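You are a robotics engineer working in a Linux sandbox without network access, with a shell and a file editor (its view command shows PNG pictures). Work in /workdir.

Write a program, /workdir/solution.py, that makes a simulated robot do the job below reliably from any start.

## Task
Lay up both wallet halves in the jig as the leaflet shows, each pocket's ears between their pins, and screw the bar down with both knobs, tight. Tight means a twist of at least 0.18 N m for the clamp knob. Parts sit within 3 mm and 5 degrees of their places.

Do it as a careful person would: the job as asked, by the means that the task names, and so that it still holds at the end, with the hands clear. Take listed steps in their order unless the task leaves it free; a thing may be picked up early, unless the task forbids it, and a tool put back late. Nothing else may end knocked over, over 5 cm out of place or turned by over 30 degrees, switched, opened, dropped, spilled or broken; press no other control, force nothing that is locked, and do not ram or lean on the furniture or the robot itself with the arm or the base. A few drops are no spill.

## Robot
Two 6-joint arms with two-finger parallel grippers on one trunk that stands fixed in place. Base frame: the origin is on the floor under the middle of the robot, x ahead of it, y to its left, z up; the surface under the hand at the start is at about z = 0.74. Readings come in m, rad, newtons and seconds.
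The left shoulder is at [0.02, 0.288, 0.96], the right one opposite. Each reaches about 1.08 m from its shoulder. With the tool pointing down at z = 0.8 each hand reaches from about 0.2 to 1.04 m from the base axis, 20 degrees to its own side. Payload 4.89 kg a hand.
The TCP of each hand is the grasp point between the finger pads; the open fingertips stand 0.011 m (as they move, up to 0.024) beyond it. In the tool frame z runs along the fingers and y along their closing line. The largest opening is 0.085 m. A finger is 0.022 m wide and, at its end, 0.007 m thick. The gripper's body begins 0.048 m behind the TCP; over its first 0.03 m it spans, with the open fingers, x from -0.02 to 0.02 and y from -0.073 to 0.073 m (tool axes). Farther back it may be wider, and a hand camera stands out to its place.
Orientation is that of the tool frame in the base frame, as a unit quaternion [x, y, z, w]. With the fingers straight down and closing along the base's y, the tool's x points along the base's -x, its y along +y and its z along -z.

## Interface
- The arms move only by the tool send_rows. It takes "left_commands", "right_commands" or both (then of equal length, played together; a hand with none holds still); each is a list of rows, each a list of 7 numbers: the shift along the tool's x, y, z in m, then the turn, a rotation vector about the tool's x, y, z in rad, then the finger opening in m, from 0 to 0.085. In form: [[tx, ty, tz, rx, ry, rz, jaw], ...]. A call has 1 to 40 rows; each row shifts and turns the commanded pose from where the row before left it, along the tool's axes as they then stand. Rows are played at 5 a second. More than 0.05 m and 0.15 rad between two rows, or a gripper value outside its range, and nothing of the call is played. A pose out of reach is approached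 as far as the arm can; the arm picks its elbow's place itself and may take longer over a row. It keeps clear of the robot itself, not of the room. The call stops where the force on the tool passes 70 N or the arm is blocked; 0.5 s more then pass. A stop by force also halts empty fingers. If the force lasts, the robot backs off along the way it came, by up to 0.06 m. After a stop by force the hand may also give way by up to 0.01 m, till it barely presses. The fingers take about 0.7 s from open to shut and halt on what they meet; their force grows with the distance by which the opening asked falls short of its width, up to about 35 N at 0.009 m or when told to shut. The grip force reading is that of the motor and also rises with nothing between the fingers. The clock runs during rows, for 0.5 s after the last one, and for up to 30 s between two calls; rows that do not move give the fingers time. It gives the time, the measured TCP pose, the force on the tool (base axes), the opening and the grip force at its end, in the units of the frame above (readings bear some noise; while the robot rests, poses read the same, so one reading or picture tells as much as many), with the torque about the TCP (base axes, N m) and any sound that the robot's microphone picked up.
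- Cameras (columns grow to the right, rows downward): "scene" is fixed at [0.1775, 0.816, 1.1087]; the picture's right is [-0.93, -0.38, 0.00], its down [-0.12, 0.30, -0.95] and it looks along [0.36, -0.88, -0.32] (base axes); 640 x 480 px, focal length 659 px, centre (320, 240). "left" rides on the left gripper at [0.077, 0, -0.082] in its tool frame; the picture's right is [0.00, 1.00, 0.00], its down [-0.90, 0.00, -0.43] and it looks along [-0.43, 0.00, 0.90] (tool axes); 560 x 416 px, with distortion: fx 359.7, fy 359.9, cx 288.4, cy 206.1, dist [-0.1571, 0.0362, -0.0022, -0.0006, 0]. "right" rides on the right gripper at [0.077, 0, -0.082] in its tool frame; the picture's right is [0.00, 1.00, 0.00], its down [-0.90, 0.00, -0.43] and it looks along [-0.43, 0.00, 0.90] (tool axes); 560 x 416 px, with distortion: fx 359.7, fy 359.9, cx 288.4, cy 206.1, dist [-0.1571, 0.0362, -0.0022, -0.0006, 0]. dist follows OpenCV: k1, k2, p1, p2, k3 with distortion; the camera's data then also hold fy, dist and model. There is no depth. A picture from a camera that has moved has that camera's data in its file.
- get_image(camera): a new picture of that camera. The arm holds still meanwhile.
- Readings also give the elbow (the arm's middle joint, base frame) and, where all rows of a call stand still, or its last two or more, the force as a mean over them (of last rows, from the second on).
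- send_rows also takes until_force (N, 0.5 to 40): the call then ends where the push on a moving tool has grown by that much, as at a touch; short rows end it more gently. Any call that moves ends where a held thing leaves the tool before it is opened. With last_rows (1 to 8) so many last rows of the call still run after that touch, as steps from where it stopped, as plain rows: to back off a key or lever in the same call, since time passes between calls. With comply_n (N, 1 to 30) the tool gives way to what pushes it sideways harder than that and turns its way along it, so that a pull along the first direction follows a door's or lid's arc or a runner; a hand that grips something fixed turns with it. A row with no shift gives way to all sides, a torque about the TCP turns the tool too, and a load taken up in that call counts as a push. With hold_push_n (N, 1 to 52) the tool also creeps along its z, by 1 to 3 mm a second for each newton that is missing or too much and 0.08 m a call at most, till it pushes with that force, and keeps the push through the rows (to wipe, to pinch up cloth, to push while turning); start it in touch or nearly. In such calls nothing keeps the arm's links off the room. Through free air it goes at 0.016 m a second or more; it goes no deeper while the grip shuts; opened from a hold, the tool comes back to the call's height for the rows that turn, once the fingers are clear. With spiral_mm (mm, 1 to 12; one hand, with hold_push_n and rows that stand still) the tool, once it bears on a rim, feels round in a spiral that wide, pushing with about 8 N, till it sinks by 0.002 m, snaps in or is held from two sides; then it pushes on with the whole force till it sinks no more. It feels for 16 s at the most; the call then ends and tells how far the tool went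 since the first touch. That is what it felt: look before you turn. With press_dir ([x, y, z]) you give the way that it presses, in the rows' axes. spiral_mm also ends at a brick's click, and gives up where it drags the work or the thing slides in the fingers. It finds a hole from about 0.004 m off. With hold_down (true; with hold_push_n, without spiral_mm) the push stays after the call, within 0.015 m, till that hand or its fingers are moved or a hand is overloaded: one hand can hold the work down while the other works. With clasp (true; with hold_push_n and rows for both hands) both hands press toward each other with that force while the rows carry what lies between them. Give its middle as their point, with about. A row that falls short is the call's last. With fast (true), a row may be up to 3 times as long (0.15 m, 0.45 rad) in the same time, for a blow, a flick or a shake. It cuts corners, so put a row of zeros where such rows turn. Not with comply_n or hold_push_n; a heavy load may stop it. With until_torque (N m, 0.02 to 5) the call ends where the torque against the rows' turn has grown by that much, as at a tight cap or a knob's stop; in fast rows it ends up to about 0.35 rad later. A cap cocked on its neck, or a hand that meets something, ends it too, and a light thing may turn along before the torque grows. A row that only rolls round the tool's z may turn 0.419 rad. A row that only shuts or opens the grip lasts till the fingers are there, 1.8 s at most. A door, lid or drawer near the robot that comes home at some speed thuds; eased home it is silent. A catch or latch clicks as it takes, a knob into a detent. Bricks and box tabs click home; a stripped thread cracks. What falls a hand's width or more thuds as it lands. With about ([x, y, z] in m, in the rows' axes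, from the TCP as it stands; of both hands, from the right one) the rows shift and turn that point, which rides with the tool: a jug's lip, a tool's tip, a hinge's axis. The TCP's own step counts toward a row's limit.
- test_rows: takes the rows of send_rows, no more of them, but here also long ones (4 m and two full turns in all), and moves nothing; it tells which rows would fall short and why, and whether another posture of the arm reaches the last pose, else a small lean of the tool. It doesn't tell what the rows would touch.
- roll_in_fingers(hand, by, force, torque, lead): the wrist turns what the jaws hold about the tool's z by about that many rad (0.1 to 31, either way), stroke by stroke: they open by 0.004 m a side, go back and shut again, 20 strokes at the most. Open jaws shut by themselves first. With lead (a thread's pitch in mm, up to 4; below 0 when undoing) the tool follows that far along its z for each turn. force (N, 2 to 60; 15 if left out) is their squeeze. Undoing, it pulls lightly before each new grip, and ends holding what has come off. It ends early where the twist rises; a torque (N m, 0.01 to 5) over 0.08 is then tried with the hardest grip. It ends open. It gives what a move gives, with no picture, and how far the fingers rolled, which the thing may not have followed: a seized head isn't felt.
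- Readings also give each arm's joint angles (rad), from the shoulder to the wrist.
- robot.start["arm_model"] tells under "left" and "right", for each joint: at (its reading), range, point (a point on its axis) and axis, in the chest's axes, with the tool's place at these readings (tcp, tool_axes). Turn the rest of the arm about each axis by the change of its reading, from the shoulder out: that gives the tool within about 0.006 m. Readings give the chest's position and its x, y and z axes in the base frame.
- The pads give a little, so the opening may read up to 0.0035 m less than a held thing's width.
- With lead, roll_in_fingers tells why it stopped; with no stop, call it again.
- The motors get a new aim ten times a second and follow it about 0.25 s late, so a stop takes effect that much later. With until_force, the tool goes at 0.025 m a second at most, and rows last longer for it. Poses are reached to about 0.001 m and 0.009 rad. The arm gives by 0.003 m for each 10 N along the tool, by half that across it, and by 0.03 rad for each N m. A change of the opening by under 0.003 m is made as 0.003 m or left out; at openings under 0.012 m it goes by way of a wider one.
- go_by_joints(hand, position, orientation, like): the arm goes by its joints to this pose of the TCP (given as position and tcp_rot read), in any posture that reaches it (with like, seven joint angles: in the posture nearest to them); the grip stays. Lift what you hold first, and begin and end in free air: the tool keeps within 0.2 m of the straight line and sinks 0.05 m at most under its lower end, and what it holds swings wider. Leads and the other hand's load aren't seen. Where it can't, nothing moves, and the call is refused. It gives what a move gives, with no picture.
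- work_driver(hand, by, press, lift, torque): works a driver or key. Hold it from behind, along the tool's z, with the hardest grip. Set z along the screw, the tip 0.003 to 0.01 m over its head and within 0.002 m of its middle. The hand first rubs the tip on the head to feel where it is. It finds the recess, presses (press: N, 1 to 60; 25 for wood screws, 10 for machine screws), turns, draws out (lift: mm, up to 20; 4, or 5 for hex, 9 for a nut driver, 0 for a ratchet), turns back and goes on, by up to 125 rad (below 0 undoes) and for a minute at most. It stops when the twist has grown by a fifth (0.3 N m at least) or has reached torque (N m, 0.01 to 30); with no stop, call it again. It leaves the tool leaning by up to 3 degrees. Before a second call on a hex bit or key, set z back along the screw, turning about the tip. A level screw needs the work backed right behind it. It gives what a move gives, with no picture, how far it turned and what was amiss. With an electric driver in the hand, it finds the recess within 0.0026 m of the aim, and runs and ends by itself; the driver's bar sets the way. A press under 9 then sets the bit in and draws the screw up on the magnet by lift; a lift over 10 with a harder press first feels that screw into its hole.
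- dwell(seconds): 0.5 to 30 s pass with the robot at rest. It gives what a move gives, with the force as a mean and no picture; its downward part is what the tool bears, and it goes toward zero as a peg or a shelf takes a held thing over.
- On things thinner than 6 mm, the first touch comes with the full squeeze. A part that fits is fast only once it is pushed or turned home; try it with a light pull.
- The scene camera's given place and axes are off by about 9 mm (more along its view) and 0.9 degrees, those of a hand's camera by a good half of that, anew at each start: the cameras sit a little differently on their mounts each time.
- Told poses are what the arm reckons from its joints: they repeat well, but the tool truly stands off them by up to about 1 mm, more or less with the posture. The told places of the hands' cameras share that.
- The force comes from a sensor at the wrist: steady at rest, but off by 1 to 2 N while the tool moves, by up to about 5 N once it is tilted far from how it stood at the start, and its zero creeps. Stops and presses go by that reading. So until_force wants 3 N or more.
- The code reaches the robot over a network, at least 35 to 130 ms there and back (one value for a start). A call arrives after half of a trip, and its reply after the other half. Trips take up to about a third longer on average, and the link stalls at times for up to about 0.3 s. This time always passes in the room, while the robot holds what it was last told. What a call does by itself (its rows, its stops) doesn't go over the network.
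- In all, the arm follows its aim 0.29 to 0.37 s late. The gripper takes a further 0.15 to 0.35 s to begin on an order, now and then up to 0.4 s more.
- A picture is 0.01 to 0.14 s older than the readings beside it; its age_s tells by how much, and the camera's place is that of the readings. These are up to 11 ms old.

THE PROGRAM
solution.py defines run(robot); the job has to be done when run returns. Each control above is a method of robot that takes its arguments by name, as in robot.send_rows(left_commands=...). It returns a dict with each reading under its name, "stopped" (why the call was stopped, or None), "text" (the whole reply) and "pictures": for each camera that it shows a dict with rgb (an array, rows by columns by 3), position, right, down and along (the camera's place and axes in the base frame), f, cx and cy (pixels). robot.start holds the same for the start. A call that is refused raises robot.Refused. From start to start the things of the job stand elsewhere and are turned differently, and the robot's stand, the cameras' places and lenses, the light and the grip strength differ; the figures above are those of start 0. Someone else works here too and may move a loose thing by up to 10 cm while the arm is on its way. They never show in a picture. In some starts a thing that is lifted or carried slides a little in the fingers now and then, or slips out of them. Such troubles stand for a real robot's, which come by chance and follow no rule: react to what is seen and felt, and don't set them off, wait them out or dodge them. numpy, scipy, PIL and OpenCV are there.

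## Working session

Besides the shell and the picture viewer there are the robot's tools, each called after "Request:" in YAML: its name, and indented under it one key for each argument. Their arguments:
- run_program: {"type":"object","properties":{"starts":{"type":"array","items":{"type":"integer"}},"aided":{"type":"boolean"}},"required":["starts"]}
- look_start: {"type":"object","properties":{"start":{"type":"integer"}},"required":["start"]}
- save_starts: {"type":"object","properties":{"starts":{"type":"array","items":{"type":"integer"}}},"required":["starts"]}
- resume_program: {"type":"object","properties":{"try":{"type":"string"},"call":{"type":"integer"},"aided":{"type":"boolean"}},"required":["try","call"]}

Start 0 reads:
t: 0.0
left_position: [0.5439, 0.1354, 1.0549]
left_tcp_rot: [0.0, 1.0, 0.0, 0.0]
left_force: [0.0, 0.0, 0.0]
left_ft_torque: [0.0, 0.0, 0.0]
left_finger_gap: 0.0851
left_gripper_force: 0.1
left_joint angles: [0.29, 0.147, 0.0, 1.639, 1.784, 1.571, 0.291]
left_elbow: [0.118, 0.396, 1.38]
right_position: [0.6742, -0.4156, 1.0391]
right_tcp_rot: [0.0, 1.0, 0.0, 0.0]
right_force: [0.0, 0.0, 0.0]
right_ft_torque: [0.0, 0.0, 0.0]
right_finger_gap: 0.0851
right_gripper_force: 0.0
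right_joint angles: [-0.213, 0.279, 0.0, 1.515, 1.794, 1.571, -0.213]
right_elbow: [0.1759, -0.4379, 1.3678]
chest position: [-0.0001, -0.0002, 0.96]
chest axes: [[1.0, 0.0, 0.0], [0.0, 1.0, 0.0], [0.0, 0.0, 1.0]]
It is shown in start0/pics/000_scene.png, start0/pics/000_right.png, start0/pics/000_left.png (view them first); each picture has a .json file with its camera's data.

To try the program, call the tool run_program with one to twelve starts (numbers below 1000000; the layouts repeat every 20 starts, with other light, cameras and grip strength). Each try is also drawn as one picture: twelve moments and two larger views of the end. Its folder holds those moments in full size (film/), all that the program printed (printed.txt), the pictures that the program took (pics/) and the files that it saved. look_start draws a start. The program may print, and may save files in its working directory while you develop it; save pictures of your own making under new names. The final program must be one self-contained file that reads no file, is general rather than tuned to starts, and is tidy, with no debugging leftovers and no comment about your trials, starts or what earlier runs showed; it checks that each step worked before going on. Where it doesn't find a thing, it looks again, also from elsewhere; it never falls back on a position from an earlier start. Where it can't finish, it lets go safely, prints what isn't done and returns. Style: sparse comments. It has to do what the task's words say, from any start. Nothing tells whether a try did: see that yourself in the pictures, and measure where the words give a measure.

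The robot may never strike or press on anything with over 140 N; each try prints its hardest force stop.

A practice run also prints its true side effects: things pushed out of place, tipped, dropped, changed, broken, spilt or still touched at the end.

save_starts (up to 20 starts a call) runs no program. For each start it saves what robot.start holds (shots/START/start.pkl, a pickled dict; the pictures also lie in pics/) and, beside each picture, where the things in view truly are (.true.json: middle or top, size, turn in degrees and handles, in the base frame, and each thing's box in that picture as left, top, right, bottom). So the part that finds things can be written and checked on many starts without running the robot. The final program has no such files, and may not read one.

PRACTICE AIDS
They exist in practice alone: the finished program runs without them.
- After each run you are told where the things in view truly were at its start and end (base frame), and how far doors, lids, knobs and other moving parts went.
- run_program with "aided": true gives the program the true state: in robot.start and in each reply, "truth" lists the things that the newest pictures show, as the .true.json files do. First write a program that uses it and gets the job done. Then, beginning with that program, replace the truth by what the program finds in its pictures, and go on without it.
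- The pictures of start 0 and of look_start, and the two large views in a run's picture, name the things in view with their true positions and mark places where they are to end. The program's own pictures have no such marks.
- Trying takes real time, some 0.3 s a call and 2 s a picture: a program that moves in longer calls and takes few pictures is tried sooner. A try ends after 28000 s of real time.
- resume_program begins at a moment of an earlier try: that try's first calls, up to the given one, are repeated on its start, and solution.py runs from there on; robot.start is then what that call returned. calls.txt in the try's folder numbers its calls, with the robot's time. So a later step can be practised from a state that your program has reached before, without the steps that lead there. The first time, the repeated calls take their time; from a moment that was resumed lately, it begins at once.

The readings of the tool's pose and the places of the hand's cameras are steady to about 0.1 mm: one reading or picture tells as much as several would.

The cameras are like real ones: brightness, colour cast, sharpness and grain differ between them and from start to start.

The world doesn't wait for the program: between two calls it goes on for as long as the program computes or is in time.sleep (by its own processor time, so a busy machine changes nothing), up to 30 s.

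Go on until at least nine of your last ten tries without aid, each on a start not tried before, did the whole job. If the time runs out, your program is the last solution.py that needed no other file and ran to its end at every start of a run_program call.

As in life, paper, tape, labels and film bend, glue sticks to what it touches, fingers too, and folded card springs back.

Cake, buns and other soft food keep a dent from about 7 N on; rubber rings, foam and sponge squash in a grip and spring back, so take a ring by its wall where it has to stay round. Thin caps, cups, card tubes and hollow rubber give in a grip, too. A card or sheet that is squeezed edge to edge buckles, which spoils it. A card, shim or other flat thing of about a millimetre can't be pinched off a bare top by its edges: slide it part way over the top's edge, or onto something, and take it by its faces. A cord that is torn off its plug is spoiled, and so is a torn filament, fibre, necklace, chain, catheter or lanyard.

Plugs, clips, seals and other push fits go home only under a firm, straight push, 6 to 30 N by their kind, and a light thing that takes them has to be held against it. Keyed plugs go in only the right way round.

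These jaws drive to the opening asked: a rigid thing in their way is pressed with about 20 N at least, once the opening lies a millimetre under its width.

```bash
cd /workdir; ls -laR . | head -60; cat start0/pics/*.json; nproc; python3 -c "import cv2, numpy, scipy; print(cv2.__version__, numpy.__version__, scipy.__version__)"
```

```text
.:
total 16
drwxr-xr-x  4 agent agent 4096 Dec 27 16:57 .
drwxr-xr-x 22 root  root  4096 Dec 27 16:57 ..
drwxr-xr-x  2 agent agent 4096 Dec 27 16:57 pics
drwxr-xr-x  3 agent agent 4096 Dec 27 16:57 start0

./pics:
total 8
drwxr-xr-x 2 agent agent 4096 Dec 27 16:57 .
drwxr-xr-x 4 agent agent 4096 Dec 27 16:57 ..

./start0:
total 12
drwxr-xr-x 3 agent agent 4096 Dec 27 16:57 .
drwxr-xr-x 4 agent agent 4096 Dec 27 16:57 ..
drwxr-xr-x 2 agent agent 4096 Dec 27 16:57 pics

./start0/pics:
total 1128
drwxr-xr-x 2 agent agent   4096 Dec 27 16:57 .
drwxr-xr-x 3 agent agent   4096 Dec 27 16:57 ..
-rw-r--r-- 1 agent agent    276 Jan  1  1970 000_left.json
-rw-r--r-- 1 agent agent 319586 Jan  1  1970 000_left.png
-rw-r--r-- 1 agent agent    272 Jan  1  1970 000_right.json
-rw-r--r-- 1 agent agent 335407 Jan  1  1970 000_right.png
-rw-r--r-- 1 agent agent    196 Jan  1  1970 000_scene.json
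-rw-r--r-- 1 agent agent 473447 Jan  1  1970 000_scene.png
{"position": [0.4657, 0.1358, 1.1361], "right": [-0.0005, 1.0, -0.0001], "down": [0.9024, 0.0005, 0.4308], "along": [0.4308, 0.0002, -0.9024], "f": 359.7, "cx": 288.4, "cy": 206.1, "fy": 359.9, "dist": [-0.1571, 0.0362, -0.0022, -0.0006, 0], "model": "radial", "age_s": 0.099}{"position": [0.5983, -0.415, 1.121], "right": [0.0004, 1.0, 0.0003], "down": [0.9023, -0.0005, 0.431], "along": [0.431, 0.0001, -0.9023], "f": 359.7, "cx": 288.4, "cy": 206.1, "fy": 359.9, "dist": [-0.1571, 0.0362, -0.0022, -0.0006, 0], "model": "radial", "age_s": 0.089}{"position": [0.1775, 0.816, 1.1087], "right": [-0.9264, -0.3764, 0.0], "down": [-0.1209, 0.2976, -0.947], "along": [0.3565, -0.8773, -0.3213], "f": 659.4, "cx": 320.0, "cy": 240.0, "age_s": 0.11}2
4.12.0 2.3.5 1.16.1
```

View /workdir/start0/pics/000_scene.png

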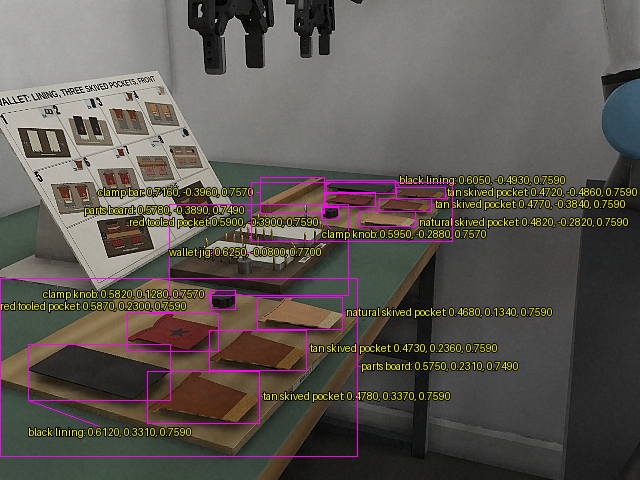

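View /workdir/start0/pics/000_right.png

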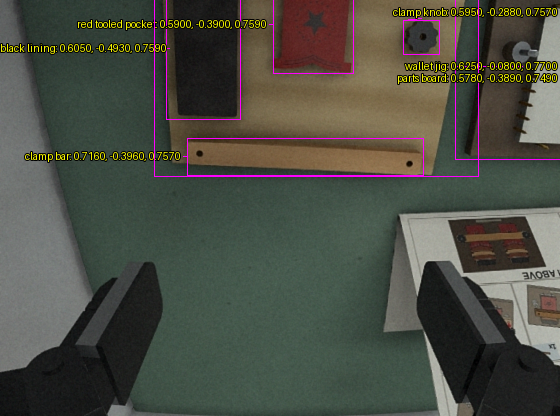

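View /workdir/start0/pics/000_left.png

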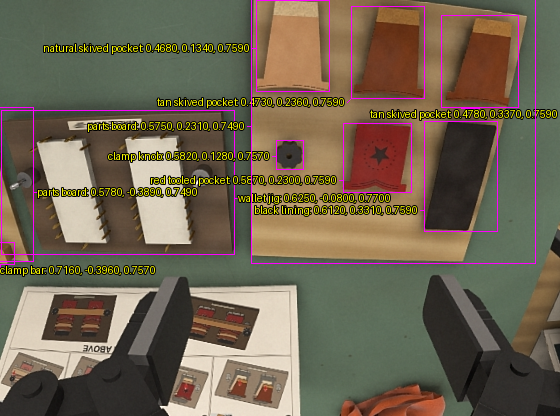

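Request:
save_starts:
  starts: [0,1,2,3,4,5,6,7,8,9,10,11,12,13,14,15,16,17,18,19]

```text
shots/0: start.pkl, pics/000_scene.true.json, pics/000_right.true.json, pics/000_left.true.json
shots/1: start.pkl, pics/000_scene.true.json, pics/000_right.true.json, pics/000_left.true.json
shots/2: start.pkl, pics/000_scene.true.json, pics/000_right.true.json, pics/000_left.true.json
shots/3: start.pkl, pics/000_scene.true.json, pics/000_right.true.json, pics/000_left.true.json
shots/4: start.pkl, pics/000_scene.true.json, pics/000_right.true.json, pics/000_left.true.json
shots/5: start.pkl, pics/000_scene.true.json, pics/000_right.true.json, pics/000_left.true.json
shots/6: start.pkl, pics/000_scene.true.json, pics/000_right.true.json, pics/000_left.true.json
shots/7: start.pkl, pics/000_scene.true.json, pics/000_right.true.json, pics/000_left.true.json
shots/8: start.pkl, pics/000_scene.true.json, pics/000_right.true.json, pics/000_left.true.json
shots/9: start.pkl, pics/000_scene.true.json, pics/000_right.true.json, pics/000_left.true.json
shots/10: start.pkl, pics/000_scene.true.json, pics/000_right.true.json, pics/000_left.true.json
shots/11: start.pkl, pics/000_scene.true.json, pics/000_right.true.json, pics/000_left.true.json
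shots/12: start.pkl, pics/000_scene.true.json, pics/000_right.true.json, pics/000_left.true.json
shots/13: start.pkl, pics/000_scene.true.json, pics/000_right.true.json, pics/000_left.true.json
shots/14: start.pkl, pics/000_scene.true.json, pics/000_right.true.json, pics/000_left.true.json
shots/15: start.pkl, pics/000_scene.true.json, pics/000_right.true.json, pics/000_left.true.json
shots/16: start.pkl, pics/000_scene.true.json, pics/000_right.true.json, pics/000_left.true.json
shots/17: start.pkl, pics/000_scene.true.json, pics/000_right.true.json, pics/000_left.true.json
shots/18: start.pkl, pics/000_scene.true.json, pics/000_right.true.json, pics/000_left.true.json
shots/19: start.pkl, pics/000_scene.true.json, pics/000_right.true.json, pics/000_left.true.json
```

Request:
look_start:
  start: 1

```text
t: 0.0
left_position: [0.5344, 0.1701, 1.0691]
left_tcp_rot: [-0.001, 1.0, 0.0, -0.001]
left_force: [0.0, 0.0, 0.0]
left_ft_torque: [0.0, 0.0, 0.0]
left_finger_gap: 0.0852
left_gripper_force: 0.1
left_joint angles: [0.232, 0.08, 0.0, 1.676, 1.754, 1.569, 0.234]
left_elbow: [0.092, 0.405, 1.3839]
right_position: [0.5932, -0.3027, 1.0338]
right_tcp_rot: [0.001, 1.0, 0.001, 0.0]
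right_force: [0.0, 0.0, 0.0]
right_ft_torque: [0.0, 0.0, 0.0]
right_finger_gap: 0.0852
right_gripper_force: 0.0
right_joint angles: [-0.033, 0.122, 0.0, 1.723, 1.845, 1.569, -0.03]
right_elbow: [0.1122, -0.4151, 1.382]
chest position: [0.0002, 0.0, 0.9599]
chest axes: [[1.0, 0.0, 0.0], [0.0, 1.0, 0.0], [0.0, 0.0, 1.0]]
pictures: runs/002_start1/pics/000_scene.png, runs/002_start1/pics/000_right.png, runs/002_start1/pics/000_left.png
```

```bash
cd /workdir; ls shots/0 shots/0/pics; cat shots/0/pics/000_scene.true.json; echo; python3 -c "
import pickle
s=pickle.load(open('shots/0/start.pkl','rb'))
for k,v in s.items():
    if k!='pictures': print(k,':',v)
for k,v in s['pictures'].items(): print(k,{a:b for a,b in v.items() if a!='rgb'})
"
```

```text
shots/0:
pics
start.pkl

shots/0/pics:
000_left.json
000_left.png
000_left.true.json
000_right.json
000_right.png
000_right.true.json
000_scene.json
000_scene.png
000_scene.true.json
{"time_s": 0.0, "things": [{"name": "wallet jig", "centre": [0.625, -0.08, 0.77], "size": [0.27, 0.18, 0.06], "yaw": -90.0, "tilt": 0, "foot_top_z": [0.74, 0.8], "box": [169, 204, 348, 295]}, {"name": "black lining", "centre": [0.612, 0.331, 0.759], "size": [0.06, 0.136, 0.002], "yaw": -93.0, "tilt": 0, "foot_top_z": [0.758, 0.76], "box": [28, 344, 170, 400]}, {"name": "tan skived pocket", "centre": [0.473, 0.236, 0.759], "size": [0.075, 0.086, 0.002], "yaw": -93.0, "tilt": 0, "foot_top_z": [0.758, 0.76], "box": [209, 330, 306, 370]}, {"name": "natural skived pocket", "centre": [0.468, 0.134, 0.759], "size": [0.075, 0.086, 0.002], "yaw": -93.0, "tilt": 0, "foot_top_z": [0.758, 0.76], "box": [257, 297, 342, 329]}, {"name": "tan skived pocket", "centre": [0.478, 0.337, 0.759], "size": [0.075, 0.086, 0.002], "yaw": -93.0, "tilt": 0, "foot_top_z": [0.758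, 0.76], "box": [147, 371, 259, 423]}, {"name": "red tooled pocket", "centre": [0.587, 0.23, 0.759], "size": [0.075, 0.078, 0.002], "yaw": -93.0, "tilt": 0, "foot_top_z": [0.758, 0.76], "box": [127, 313, 218, 351]}, {"name": "black lining", "centre": [0.605, -0.493, 0.759], "size": [0.06, 0.136, 0.002], "yaw": -93.0, "tilt": 0, "foot_top_z": [0.758, 0.76], "box": [326, 180, 395, 193]}, {"name": "tan skived pocket", "centre": [0.472, -0.486, 0.759], "size": [0.075, 0.086, 0.002], "yaw": -93.0, "tilt": 0, "foot_top_z": [0.758, 0.76], "box": [396, 187, 445, 198]}, {"name": "natural skived pocket", "centre": [0.482, -0.282, 0.759], "size": [0.075, 0.086, 0.002], "yaw": -93.0, "tilt": 0, "foot_top_z": [0.758, 0.76], "box": [359, 211, 415, 226]}, {"name": "tan skived pocket", "centre": [0.477, -0.384, 0.759], "size": [0.075, 0.086, 0.002], "yaw": -93.0, "tilt": 0, "foot_top_z": [0.758, 0.76], "box": [379, 198, 431, 211]}, {"name": "red tooled pocket", "centre": [0.59, -0.39, 0.759], "size": [0.075, 0.078, 0.002], "yaw": -93.0, "tilt": 0, "foot_top_z": [0.758, 0.76], "box": [325, 192, 375, 206]}, {"name": "clamp bar", "centre": [0.716, -0.396, 0.757], "size": [0.246, 0.024, 0.016], "yaw": -93.0, "tilt": 0, "foot_top_z": [0.749, 0.765], "box": [260, 177, 324, 213]}, {"name": "clamp knob", "centre": [0.582, 0.128, 0.757], "size": [0.029, 0.029, 0.016], "yaw": -93.0, "tilt": 0, "foot_top_z": [0.749, 0.765], "box": [211, 290, 235, 309]}, {"name": "clamp knob", "centre": [0.595, -0.288, 0.757], "size": [0.029, 0.029, 0.016], "yaw": -93.0, "tilt": 0, "foot_top_z": [0.749, 0.765], "box": [322, 207, 338, 219]}, {"name": "parts board", "centre": [0.578, -0.389, 0.749], "size": [0.29, 0.31, 0.018], "yaw": -93.0, "tilt": 0, "foot_top_z": [0.74, 0.758], "box": [251, 182, 452, 241]}, {"name":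 "parts board", "centre": [0.575, 0.231, 0.749], "size": [0.29, 0.31, 0.018], "yaw": -93.0, "tilt": 0, "foot_top_z": [0.74, 0.758], "box": [0, 278, 357, 456]}]}
stopped : None
text : t: 0.0
left_position: [0.5439, 0.1354, 1.0549]
left_tcp_rot: [0.0, 1.0, 0.0, 0.0]
left_force: [0.0, 0.0, 0.0]
left_ft_torque: [0.0, 0.0, 0.0]
left_finger_gap: 0.0851
left_gripper_force: 0.1
left_joint angles: [0.29, 0.147, 0.0, 1.639, 1.784, 1.571, 0.291]
left_elbow: [0.118, 0.396, 1.38]
right_position: [0.6742, -0.4156, 1.0391]
right_tcp_rot: [0.0, 1.0, 0.0, 0.0]
right_force: [0.0, 0.0, 0.0]
right_ft_torque: [0.0, 0.0, 0.0]
right_finger_gap: 0.0851
right_gripper_force: 0.0
right_joint angles: [-0.213, 0.279, 0.0, 1.515, 1.794, 1.571, -0.213]
right_elbow: [0.1759, -0.4379, 1.3678]
chest position: [-0.0001, -0.0002, 0.96]
chest axes: [[1.0, 0.0, 0.0], [0.0, 1.0, 0.0], [0.0, 0.0, 1.0]]
t : 0.0
left_position : [0.5439, 0.1354, 1.0549]
left_tcp_rot : [0.0, 1.0, 0.0, 0.0]
left_force : [0.0, 0.0, 0.0]
left_ft_torque : [0.0, 0.0, 0.0]
left_finger_gap : 0.0851
left_gripper_force : 0.1
left_joint angles : [0.29, 0.147, 0.0, 1.639, 1.784, 1.571, 0.291]
left_elbow : [0.118, 0.396, 1.38]
right_position : [0.6742, -0.4156, 1.0391]
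right_tcp_rot : [0.0, 1.0, 0.0, 0.0]
right_force : [0.0, 0.0, 0.0]
right_ft_torque : [0.0, 0.0, 0.0]
right_finger_gap : 0.0851
right_gripper_force : 0.0
right_joint angles : [-0.213, 0.279, 0.0, 1.515, 1.794, 1.571, -0.213]
right_elbow : [0.1759, -0.4379, 1.3678]
chest position : [-0.0001, -0.0002, 0.96]
chest axes : [[1.0, 0.0, 0.0], [0.0, 1.0, 0.0], [0.0, 0.0, 1.0]]
arm_model : {'left': {'at': [0.29007, 0.14678, 0.0, 1.63817, 1.7846, 1.57045, 0.29077], 'range': [[-2.96706, 2.96706], [-1.65806, 1.95477], [0.0, 0.0], [0.03491, 2.86234], [-1.15192, 4.76475], [-2.96706, 2.96706], [-3.05433, 3.05433]], 'point': [[0.06, 0.42, 0.0], [0.0205, 0.2878, 0.0], [0.0205, 0.2878, 0.0], [0.1176, 0.3955, 0.4204], [0.4846, 0.2859, 0.3371], [0.4483, 0.1643, 0.3371], [0.544, 0.1356, 0.2371]], 'axis': [[0.0, 0.0, -1.0], [0.286, 0.9582, 0.0], [0.0, 0.0, 0.0], [0.286, 0.9582, 0.0], [-0.286, -0.9582, 0.0], [0.9582, -0.286, -0.0005], [0.0006, 0.0002, 1.0]], 'slides': [False, False, False, False, False, False, False], 'tcp': [0.544, 0.1356, 0.095], 'tool_axes': [[-1.0, -0.0008, 0.0006], [-0.0008, 1.0, -0.0002], [-0.0006, -0.0002, -1.0]]}, 'right': {'at': [-0.21276, 0.2796, 0.0, 1.51564, 1.7949, 1.57045, -0.21258], 'range': [[-2.96706, 2.96706], [-1.65806, 1.95477], [0.0, 0.0], [0.03491, 2.86234], [-1.15192, 4.76475], [-2.96706, 2.96706], [-3.05433, 3.05433]], 'point': [[0.06, -0.42, 0.0], [0.0892, -0.2851, 0.0], [0.0892, -0.2851, 0.0], [0.1761, -0.4379, 0.4085], [0.5497, -0.5187, 0.3213], [0.5765, -0.3945, 0.3213], [0.6742, -0.4156, 0.2212]], 'axis': [[0.0, 0.0, 1.0], [0.2112, 0.9774, 0.0], [0.0, 0.0, 0.0], [0.2112, 0.9774, 0.0], [-0.2112, -0.9774, 0.0], [-0.9774, 0.2112, 0.0004], [-0.0003, 0.0003, -1.0]], 'slides': [False, False, False, False, False, False, False], 'tcp': [0.6742, -0.4156, 0.0792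], 'tool_axes': [[-1.0, 0.0002, 0.0003], [0.0002, 1.0, 0.0003], [-0.0003, 0.0003, -1.0]]}}
scene {'position': array([0.1775, 0.816 , 1.1087]), 'right': array([-0.9264, -0.3764,  0.    ]), 'down': array([-0.1209,  0.2976, -0.947 ]), 'along': array([ 0.3565, -0.8773, -0.3213]), 'f': 659.4, 'cx': 320.0, 'cy': 240.0, 'age_s': 0.11}
right {'position': array([ 0.5983, -0.415 ,  1.121 ]), 'right': array([4.e-04, 1.e+00, 3.e-04]), 'down': array([ 9.023e-01, -5.000e-04,  4.310e-01]), 'along': array([ 4.310e-01,  1.000e-04, -9.023e-01]), 'f': 359.7, 'cx': 288.4, 'cy': 206.1, 'fy': 359.9, 'dist': array([-0.1571,  0.0362, -0.0022, -0.0006,  0.    ]), 'model': 'radial', 'age_s': 0.089}
left {'position': array([0.4657, 0.1358, 1.1361]), 'right': array([-5.e-04,  1.e+00, -1.e-04]), 'down': array([9.024e-01, 5.000e-04, 4.308e-01]), 'along': array([ 4.308e-01,  2.000e-04, -9.024e-01]), 'f': 359.7, 'cx': 288.4, 'cy': 206.1, 'fy': 359.9, 'dist': array([-0.1571,  0.0362, -0.0022, -0.0006,  0.    ]), 'model': 'radial', 'age_s': 0.099}
```

View /workdir/runs/002_start1/pics/000_scene.png

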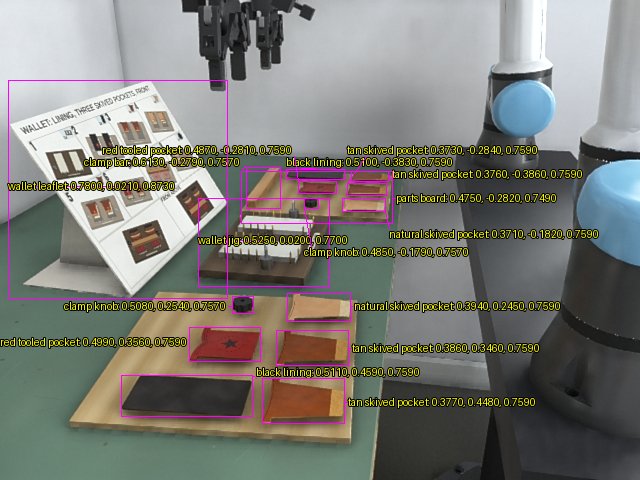

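```bash
cd /workdir; mkdir -p dev; cat > dev/lay.py <<'E'
import json,glob,pickle,numpy as np
for s in range(20):
    T={}
    for c in ['scene','left','right']:
        for t in json.load(open(f'shots/{s}/pics/000_{c}.true.json'))['things']:
            T[(t['name'],tuple(t['centre']))]=t
    st=pickle.load(open(f'shots/{s}/start.pkl','rb'))
    print('---',s,st['left_position'],st['right_position'],st['pictures']['scene']['position'],st['chest position'])
    for k,t in sorted(T.items()):
        if s<3 or t['name'] not in ('tan skived pocket','natural skived pocket','red tooled pocket','black lining','clamp knob'):
            print('   ',t['name'],t['centre'],t['size'],t['yaw'],t['tilt'],t['foot_top_z'],{a:b for a,b in t.items() if a not in ('name','centre','size','yaw','tilt','foot_top_z','box')})
E
python3 dev/lay.py
python3 - <<'E'
import cv2,numpy as np,pickle
for c in ['scene','left','right']:
    ims=[cv2.resize(pickle.load(open(f'/workdir/shots/{s}/start.pkl','rb'))['pictures'][c]['rgb'][:,:,::-1],(400,300),interpolation=cv2.INTER_AREA) for s in range(20)]
    cv2.imwrite(f'/workdir/dev/all_{c}.png',np.vstack([np.hstack(ims[i*5:i*5+5]) for i in range(4)]))
E
```

```text
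--- 0 [0.5439, 0.1354, 1.0549] [0.6742, -0.4156, 1.0391] [0.1775 0.816  1.1087] [-0.0001, -0.0002, 0.96]
    black lining [0.605, -0.493, 0.759] [0.06, 0.136, 0.002] -93.0 0 [0.758, 0.76] {}
    black lining [0.612, 0.331, 0.759] [0.06, 0.136, 0.002] -93.0 0 [0.758, 0.76] {}
    clamp bar [0.716, -0.396, 0.757] [0.246, 0.024, 0.016] -93.0 0 [0.749, 0.765] {}
    clamp knob [0.582, 0.128, 0.757] [0.029, 0.029, 0.016] -93.0 0 [0.749, 0.765] {}
    clamp knob [0.595, -0.288, 0.757] [0.029, 0.029, 0.016] -93.0 0 [0.749, 0.765] {}
    natural skived pocket [0.468, 0.134, 0.759] [0.075, 0.086, 0.002] -93.0 0 [0.758, 0.76] {}
    natural skived pocket [0.482, -0.282, 0.759] [0.075, 0.086, 0.002] -93.0 0 [0.758, 0.76] {}
    parts board [0.575, 0.231, 0.749] [0.29, 0.31, 0.018] -93.0 0 [0.74, 0.758] {}
    parts board [0.578, -0.389, 0.749] [0.29, 0.31, 0.018] -93.0 0 [0.74, 0.758] {}
    red tooled pocket [0.587, 0.23, 0.759] [0.075, 0.078, 0.002] -93.0 0 [0.758, 0.76] {}
    red tooled pocket [0.59, -0.39, 0.759] [0.075, 0.078, 0.002] -93.0 0 [0.758, 0.76] {}
    tan skived pocket [0.472, -0.486, 0.759] [0.075, 0.086, 0.002] -93.0 0 [0.758, 0.76] {}
    tan skived pocket [0.473, 0.236, 0.759] [0.075, 0.086, 0.002] -93.0 0 [0.758, 0.76] {}
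    tan skived pocket [0.477, -0.384, 0.759] [0.075, 0.086, 0.002] -93.0 0 [0.758, 0.76] {}
    tan skived pocket [0.478, 0.337, 0.759] [0.075, 0.086, 0.002] -93.0 0 [0.758, 0.76] {}
    wallet jig [0.625, -0.08, 0.77] [0.27, 0.18, 0.06] -90.0 0 [0.74, 0.8] {}
--- 1 [0.5344, 0.1701, 1.0691] [0.5932, -0.3027, 1.0338] [0.2738 0.9457 1.1806] [0.0002, 0.0, 0.9599]
    black lining [0.51, -0.383, 0.759] [0.06, 0.136, 0.002] -89.0 0 [0.758, 0.76] {}
    black lining [0.511, 0.459, 0.759] [0.06, 0.136, 0.002] -85.0 0 [0.758, 0.76] {}
    clamp bar [0.613, -0.279, 0.757] [0.246, 0.024, 0.016] -89.0 0 [0.749, 0.765] {}
    clamp knob [0.485, -0.179, 0.757] [0.029, 0.029, 0.016] -89.0 0 [0.749, 0.765] {}
    clamp knob [0.508, 0.254, 0.757] [0.029, 0.029, 0.016] -85.0 0 [0.749, 0.765] {}
    natural skived pocket [0.371, -0.182, 0.759] [0.075, 0.086, 0.002] -89.0 0 [0.758, 0.76] {}
    natural skived pocket [0.394, 0.245, 0.759] [0.075, 0.086, 0.002] -85.0 0 [0.758, 0.76] {}
    parts board [0.475, -0.282, 0.749] [0.29, 0.31, 0.018] -89.0 0 [0.74, 0.758] {}
    red tooled pocket [0.487, -0.281, 0.759] [0.075, 0.078, 0.002] -89.0 0 [0.758, 0.76] {}
    red tooled pocket [0.499, 0.356, 0.759] [0.075, 0.078, 0.002] -85.0 0 [0.758, 0.76] {}
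    tan skived pocket [0.373, -0.284, 0.759] [0.075, 0.086, 0.002] -89.0 0 [0.758, 0.76] {}
    tan skived pocket [0.376, -0.386, 0.759] [0.075, 0.086, 0.002] -89.0 0 [0.758, 0.76] {}
    tan skived pocket [0.377, 0.448, 0.759] [0.075, 0.086, 0.002] -85.0 0 [0.758, 0.76] {}
    tan skived pocket [0.386, 0.346, 0.759] [0.075, 0.086, 0.002] -85.0 0 [0.758, 0.76] {}
    wallet jig [0.525, 0.02, 0.77] [0.27, 0.18, 0.06] -90.0 0 [0.74, 0.8] {}
    wallet leaflet [0.78, 0.021, 0.873] [0.42, 0.193, 0.265] -93.0 0 [0.74, 1.005] {}
--- 2 [0.58, 0.2422, 0.9999] [0.6271, -0.3144, 1.0751] [0.1758 0.8381 1.0627] [0.0001, -0.0002, 0.9601]
    black lining [0.719, -0.408, 0.759] [0.06, 0.136, 0.002] -89.0 0 [0.758, 0.76] {}
    black lining [0.726, 0.421, 0.759] [0.06, 0.136, 0.002] -91.0 0 [0.758, 0.76] {}
    clamp bar [0.823, -0.304, 0.757] [0.246, 0.024, 0.016] -89.0 0 [0.749, 0.765] {}
    clamp knob [0.694, -0.205, 0.757] [0.029, 0.029, 0.016] -89.0 0 [0.749, 0.765] {}
    clamp knob [0.703, 0.217, 0.757] [0.029, 0.029, 0.016] -91.0 0 [0.749, 0.765] {}
    natural skived pocket [0.58, -0.208, 0.759] [0.075, 0.086, 0.002] -89.0 0 [0.758, 0.76] {}
    natural skived pocket [0.589, 0.219, 0.759] [0.075, 0.086, 0.002] -91.0 0 [0.758, 0.76] {}
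    parts board [0.685, -0.307, 0.749] [0.29, 0.31, 0.018] -89.0 0 [0.74, 0.758] {}
    parts board [0.692, 0.319, 0.749] [0.29, 0.31, 0.018] -91.0 0 [0.74, 0.758] {}
    red tooled pocket [0.697, -0.307, 0.759] [0.075, 0.078, 0.002] -89.0 0 [0.758, 0.76] {}
    red tooled pocket [0.704, 0.319, 0.759] [0.075, 0.078, 0.002] -91.0 0 [0.758, 0.76] {}
    tan skived pocket [0.583, -0.31, 0.759] [0.075, 0.086, 0.002] -89.0 0 [0.758, 0.76] {}
    tan skived pocket [0.585, -0.412, 0.759] [0.075, 0.086, 0.002] -89.0 0 [0.758, 0.76] {}
    tan skived pocket [0.591, 0.321, 0.759] [0.075, 0.086, 0.002] -91.0 0 [0.758, 0.76] {}
    tan skived pocket [0.592, 0.423, 0.759] [0.075, 0.086, 0.002] -91.0 0 [0.758, 0.76] {}
    wallet jig [0.725, 0.02, 0.77] [0.27, 0.18, 0.06] -90.0 0 [0.74, 0.8] {}
--- 3 [0.6242, 0.244, 1.0503] [0.6767, -0.3223, 1.0347] [0.1028 0.7994 1.2302] [0.0, 0.0, 0.9602]
    clamp bar [0.815, -0.308, 0.757] [0.246, 0.024, 0.016] -93.0 0 [0.749, 0.765] {}
    parts board [0.677, -0.301, 0.749] [0.29, 0.31, 0.018] -93.0 0 [0.74, 0.758] {}
    parts board [0.686, 0.344, 0.749] [0.29, 0.31, 0.018] -88.0 0 [0.74, 0.758] {}
    wallet jig [0.725, 0.02, 0.77] [0.27, 0.18, 0.06] -90.0 0 [0.74, 0.8] {}
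--- 4 [0.5932, 0.1696, 1.0913] [0.5693, -0.2076, 1.0717] [0.0304 0.796  1.1753] [-0.0001, -0.0001, 0.96]
    clamp bar [0.768, -0.292, 0.757] [0.246, 0.024, 0.016] -93.0 0 [0.749, 0.765] {}
    parts board [0.63, -0.285, 0.749] [0.29, 0.31, 0.018] -93.0 0 [0.74, 0.758] {}
    parts board [0.638, 0.338, 0.749] [0.29, 0.31, 0.018] -94.0 0 [0.74, 0.758] {}
    wallet jig [0.675, 0.02, 0.77] [0.27, 0.18, 0.06] -90.0 0 [0.74, 0.8] {}
--- 5 [0.6387, 0.1594, 1.0426] [0.554, -0.2278, 1.022] [-0.0777  0.762   1.3187] [-0.0001, -0.0, 0.96]
    clamp bar [0.623, -0.297, 0.757] [0.246, 0.024, 0.016] -90.0 0 [0.749, 0.765] {}
    parts board [0.485, -0.298, 0.749] [0.29, 0.31, 0.018] -90.0 0 [0.74, 0.758] {}
    wallet jig [0.525, 0.02, 0.77] [0.27, 0.18, 0.06] -90.0 0 [0.74, 0.8] {}
    wallet leaflet [0.779, 0.008, 0.873] [0.42, 0.193, 0.265] -88.0 0 [0.74, 1.005] {}
--- 6 [0.5545, 0.0856, 1.0437] [0.4694, -0.4212, 1.0139] [0.3165 0.8296 1.2169] [-0.0, 0.0001, 0.9599]
    clamp bar [0.682, -0.387, 0.757] [0.246, 0.024, 0.016] -92.0 0 [0.749, 0.765] {}
    parts board [0.526, 0.226, 0.749] [0.29, 0.31, 0.018] -88.0 0 [0.74, 0.758] {}
    parts board [0.544, -0.381, 0.749] [0.29, 0.31, 0.018] -92.0 0 [0.74, 0.758] {}
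    wallet jig [0.575, -0.08, 0.77] [0.27, 0.18, 0.06] -90.0 0 [0.74, 0.8] {}
--- 7 [0.6668, 0.1953, 0.9907] [0.5361, -0.2998, 1.0906] [-0.0052  0.6249  1.308 ] [-0.0, 0.0001, 0.9601]
    clamp bar [0.838, -0.335, 0.757] [0.246, 0.024, 0.016] -90.0 0 [0.749, 0.765] {}
    parts board [0.678, 0.291, 0.749] [0.29, 0.31, 0.018] -91.0 0 [0.74, 0.758] {}
    parts board [0.7, -0.335, 0.749] [0.29, 0.31, 0.018] -90.0 0 [0.74, 0.758] {}
    wallet jig [0.71, -0.084, 0.77] [0.27, 0.18, 0.06] 1.0 0 [0.74, 0.8] {}
--- 8 [0.5895, 0.1804, 1.0772] [0.715, -0.3071, 0.987] [0.1503 0.7848 1.2941] [0.0001, -0.0002, 0.96]
    clamp bar [0.815, -0.292, 0.757] [0.246, 0.024, 0.016] -89.0 0 [0.749, 0.765] {}
    parts board [0.677, -0.294, 0.749] [0.29, 0.31, 0.018] -89.0 0 [0.74, 0.758] {}
    parts board [0.677, 0.336, 0.749] [0.29, 0.31, 0.018] -93.0 0 [0.74, 0.758] {}
    wallet jig [0.725, 0.02, 0.77] [0.27, 0.18, 0.06] -90.0 0 [0.74, 0.8] {}
--- 9 [0.559, 0.0426, 1.0428] [0.5781, -0.4525, 1.0024] [0.3111 0.8698 1.1285] [0.0001, -0.0002, 0.9598]
    clamp bar [0.666, -0.413, 0.757] [0.246, 0.024, 0.016] -93.0 0 [0.749, 0.765] {}
    parts board [0.528, -0.405, 0.749] [0.29, 0.31, 0.018] -93.0 0 [0.74, 0.758] {}
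    parts board [0.541, 0.242, 0.749] [0.29, 0.31, 0.018] -93.0 0 [0.74, 0.758] {}
    wallet jig [0.556, -0.114, 0.77] [0.27, 0.18, 0.06] 6.0 0 [0.74, 0.8] {}
--- 10 [0.696, 0.2411, 1.0303] [0.6717, -0.3254, 1.0728] [0.1619 0.8835 1.1587] [-0.0, 0.0001, 0.9598]
    clamp bar [0.667, -0.302, 0.757] [0.246, 0.024, 0.016] -86.0 0 [0.749, 0.765] {}
    parts board [0.537, 0.331, 0.749] [0.29, 0.31, 0.018] -89.0 0 [0.74, 0.758] {}
    wallet jig [0.575, 0.02, 0.77] [0.27, 0.18, 0.06] -90.0 0 [0.74, 0.8] {}
    wallet leaflet [0.821, -0.001, 0.873] [0.42, 0.193, 0.265] -91.0 0 [0.74, 1.005] {}
--- 11 [0.71, 0.3278, 0.9903] [0.5479, -0.2978, 1.0361] [0.3498 0.8895 1.2006] [0.0, -0.0, 0.96]
    clamp bar [0.81, -0.306, 0.757] [0.246, 0.024, 0.016] -92.0 0 [0.749, 0.765] {}
    parts board [0.672, -0.301, 0.749] [0.29, 0.31, 0.018] -92.0 0 [0.74, 0.758] {}
    parts board [0.698, 0.317, 0.749] [0.29, 0.31, 0.018] -90.0 0 [0.74, 0.758] {}
    wallet jig [0.725, 0.02, 0.77] [0.27, 0.18, 0.06] -90.0 0 [0.74, 0.8] {}
--- 12 [0.6295, 0.2404, 0.99] [0.5553, -0.2337, 1.0101] [0.1952 0.8987 1.2006] [-0.0, 0.0, 0.96]
    clamp bar [0.728, -0.289, 0.757] [0.246, 0.024, 0.016] -91.0 0 [0.749, 0.765] {}
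    parts board [0.577, 0.33, 0.749] [0.29, 0.31, 0.018] -93.0 0 [0.74, 0.758] {}
    parts board [0.59, -0.287, 0.749] [0.29, 0.31, 0.018] -91.0 0 [0.74, 0.758] {}
    wallet jig [0.625, 0.02, 0.77] [0.27, 0.18, 0.06] -90.0 0 [0.74, 0.8] {}
--- 13 [0.526, 0.1934, 0.9854] [0.6861, -0.3973, 0.9938] [0.0814 0.8793 1.1184] [0.0, 0.0001, 0.96]
    clamp bar [0.686, -0.291, 0.757] [0.246, 0.024, 0.016] -91.0 0 [0.749, 0.765] {}
    parts board [0.534, 0.317, 0.749] [0.29, 0.31, 0.018] -90.0 0 [0.74, 0.758] {}
    parts board [0.548, -0.289, 0.749] [0.29, 0.31, 0.018] -91.0 0 [0.74, 0.758] {}
    wallet jig [0.575, 0.02, 0.77] [0.27, 0.18, 0.06] -90.0 0 [0.74, 0.8] {}
--- 14 [0.5437, 0.2474, 1.0558] [0.514, -0.3094, 1.0239] [-0.0535  0.7607  1.3011] [0.0001, -0.0001, 0.9601]
    clamp bar [0.638, -0.285, 0.757] [0.246, 0.024, 0.016] -90.0 0 [0.749, 0.765] {}
    parts board [0.488, 0.321, 0.749] [0.29, 0.31, 0.018] -90.0 0 [0.74, 0.758] {}
    parts board [0.5, -0.285, 0.749] [0.29, 0.31, 0.018] -90.0 0 [0.74, 0.758] {}
    wallet jig [0.525, 0.02, 0.77] [0.27, 0.18, 0.06] -90.0 0 [0.74, 0.8] {}
--- 15 [0.5428, 0.1396, 1.0014] [0.6416, -0.249, 1.0409] [0.199  1.227  1.3478] [0.0001, -0.0001, 0.9599]
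    clamp bar [0.718, -0.306, 0.757] [0.246, 0.024, 0.016] -91.0 0 [0.749, 0.765] {}
    parts board [0.58, -0.303, 0.749] [0.29, 0.31, 0.018] -91.0 0 [0.74, 0.758] {}
    parts board [0.589, 0.332, 0.749] [0.29, 0.31, 0.018] -94.0 0 [0.74, 0.758] {}
    wallet jig [0.625, 0.02, 0.77] [0.27, 0.18, 0.06] -90.0 0 [0.74, 0.8] {}
--- 16 [0.515, 0.2209, 1.0693] [0.5605, -0.2721, 1.0667] [-0.0068  0.8137  1.2217] [0.0, -0.0001, 0.9601]
    clamp bar [0.664, -0.305, 0.757] [0.246, 0.024, 0.016] -88.0 0 [0.749, 0.765] {}
    parts board [0.527, -0.31, 0.749] [0.29, 0.31, 0.018] -88.0 0 [0.74, 0.758] {}
    parts board [0.543, 0.343, 0.749] [0.29, 0.31, 0.018] -92.0 0 [0.74, 0.758] {}
    wallet jig [0.575, 0.02, 0.77] [0.27, 0.18, 0.06] -90.0 0 [0.74, 0.8] {}
--- 17 [0.6463, 0.1967, 1.0782] [0.5295, -0.4015, 1.0795] [0.0678 1.157  1.395 ] [-0.0001, -0.0001, 0.9601]
    clamp bar [0.67, -0.358, 0.757] [0.246, 0.024, 0.016] -93.0 0 [0.749, 0.765] {}
    parts board [0.528, 0.293, 0.749] [0.29, 0.31, 0.018] -92.0 0 [0.74, 0.758] {}
    parts board [0.533, -0.35, 0.749] [0.29, 0.31, 0.018] -93.0 0 [0.74, 0.758] {}
    wallet jig [0.575, -0.03, 0.77] [0.27, 0.18, 0.06] -90.0 0 [0.74, 0.8] {}
--- 18 [0.5212, 0.2052, 1.016] [0.6191, -0.2615, 1.0038] [0.2367 0.8667 1.2377] [0.0002, -0.0, 0.9601]
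    clamp bar [0.82, -0.299, 0.757] [0.246, 0.024, 0.016] -92.0 0 [0.749, 0.765] {}
    parts board [0.683, -0.293, 0.749] [0.29, 0.31, 0.018] -92.0 0 [0.74, 0.758] {}
    parts board [0.691, 0.341, 0.749] [0.29, 0.31, 0.018] -93.0 0 [0.74, 0.758] {}
    wallet jig [0.725, 0.02, 0.77] [0.27, 0.18, 0.06] -90.0 0 [0.74, 0.8] {}
--- 19 [0.6433, 0.0675, 0.9907] [0.6053, -0.3487, 1.0233] [0.3827 0.8326 1.0754] [0.0001, -0.0, 0.96]
    clamp bar [0.768, -0.384, 0.757] [0.246, 0.024, 0.016] -89.0 0 [0.749, 0.765] {}
    parts board [0.63, -0.387, 0.749] [0.29, 0.31, 0.018] -89.0 0 [0.74, 0.758] {}
    parts board [0.645, 0.224, 0.749] [0.29, 0.31, 0.018] -89.0 0 [0.74, 0.758] {}
    wallet jig [0.675, -0.08, 0.77] [0.27, 0.18, 0.06] -90.0 0 [0.74, 0.8] {}
```

View /workdir/dev/all_scene.png

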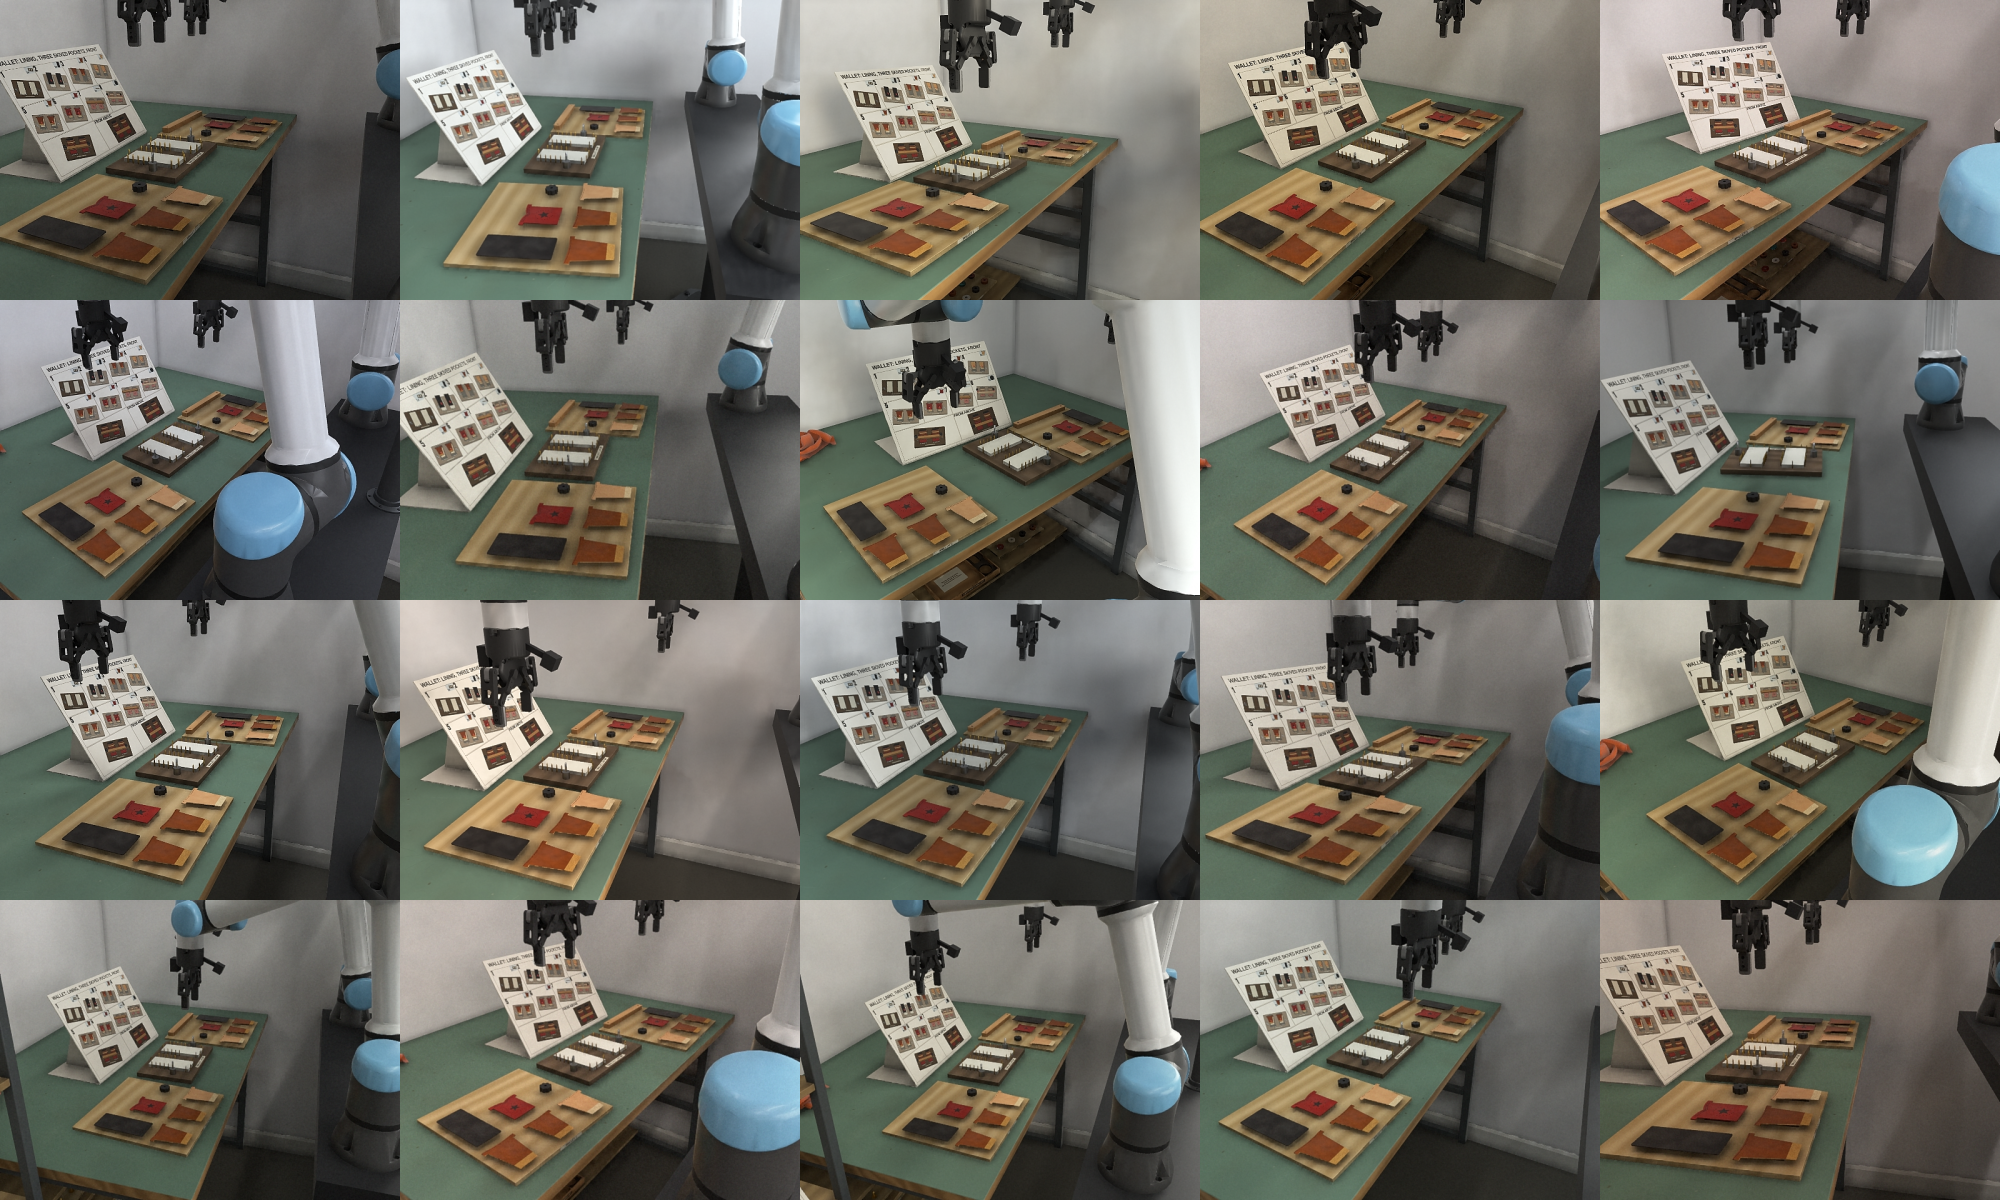

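```bash
cd /workdir; cat > solution.py <<'E'
import numpy as np, pickle
from scipy.spatial.transform import Rotation as Rot

def down(yaw=0.0, pitch=0.0):
    return Rot.from_euler('z', yaw) * Rot.from_euler('y', -pitch) * Rot.from_quat([0, 1, 0, 0])

class Bot:
    def __init__(s, robot):
        s.r = robot; s.last = dict(robot.start); s.jaw = {'left': .085, 'right': .085}; s.n = 0
    def pose(s, h):
        return np.array(s.last[h + '_position']), Rot.from_quat(s.last[h + '_tcp_rot'])
    def move(s, h, p, R, jaw=None, step=0.04, **kw):
        p0, R0 = s.pose(h)
        if jaw is not None: s.jaw[h] = jaw
        p = np.array(p, float); rv = (R0.inv() * R).as_rotvec()
        n = int(max(1, np.ceil(np.linalg.norm(p - p0) / step), np.ceil(np.linalg.norm(rv) / .14)))
        rows = []; Rc = R0
        for i in range(n):
            rows.append(list(map(float, [*Rc.inv().apply((p - p0) / n), *(rv / n), s.jaw[h]])))
            Rc = Rc * Rot.from_rotvec(rv / n)
        out = s.r.send_rows(**{h + '_commands': rows}, **kw)
        s.last.update(out)
        p1, R1 = s.pose(h)
        print(h, 'to', p.round(4), 'err', ((p1 - p) * 1000).round(1), (R.inv() * R1).as_rotvec().round(4), out['stopped'], list(out.get('pictures', {})))
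        return out
    def pic(s, c):
        o = s.r.get_image(camera=c)
        pickle.dump(o, open(f'pic{s.n:02d}.pkl', 'wb')); s.n += 1
        return o

def run(robot):
    b = Bot(robot)
    print([a for a in dir(robot) if not a.startswith('_')])
    o = b.move('right', [.45, -.4, 1.05], down())
    print(o['text'])
    for y in (.12, .02, -.08):
        b.move('left', [.66, y, .97], down(0, .5), jaw=.085); o = b.pic('left')
        b.move('left', [.62, y, .90], down(0, .5), jaw=.085); o = b.pic('left')
    print(o['text'], o.keys())
    b.move('left', [.52, .02, .95], down()); b.pic('left')
    b.move('left', [.53, .02, .90], down(0, -.3)); b.pic('left')
    b.move('left', [.52, .06, .84], down(0, 0)); b.pic('left')
    b.move('left', [.50, .02, .83], down(0, .5)); b.pic('left')
    b.move('left', [.52, .06, .92], down()); 
    b.move('left', [.45, .35, .92], down()); b.pic('left')
    b.move('left', [.39, .30, .83], down()); b.pic('left')
    b.move('left', [.39, .30, .82], down(0, .7)); b.pic('left')
    b.move('left', [.50, .30, .83], down()); b.pic('left')
    b.move('left', [.50, .30, .95], down())
    b.move('right', [.6, -.28, .90], down()); b.pic('right')
    b.move('right', [.6, -.2, .83], down()); b.pic('right')
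    b.move('right', [.6, -.28, .95], down())
E
```

```text
(no output)
```

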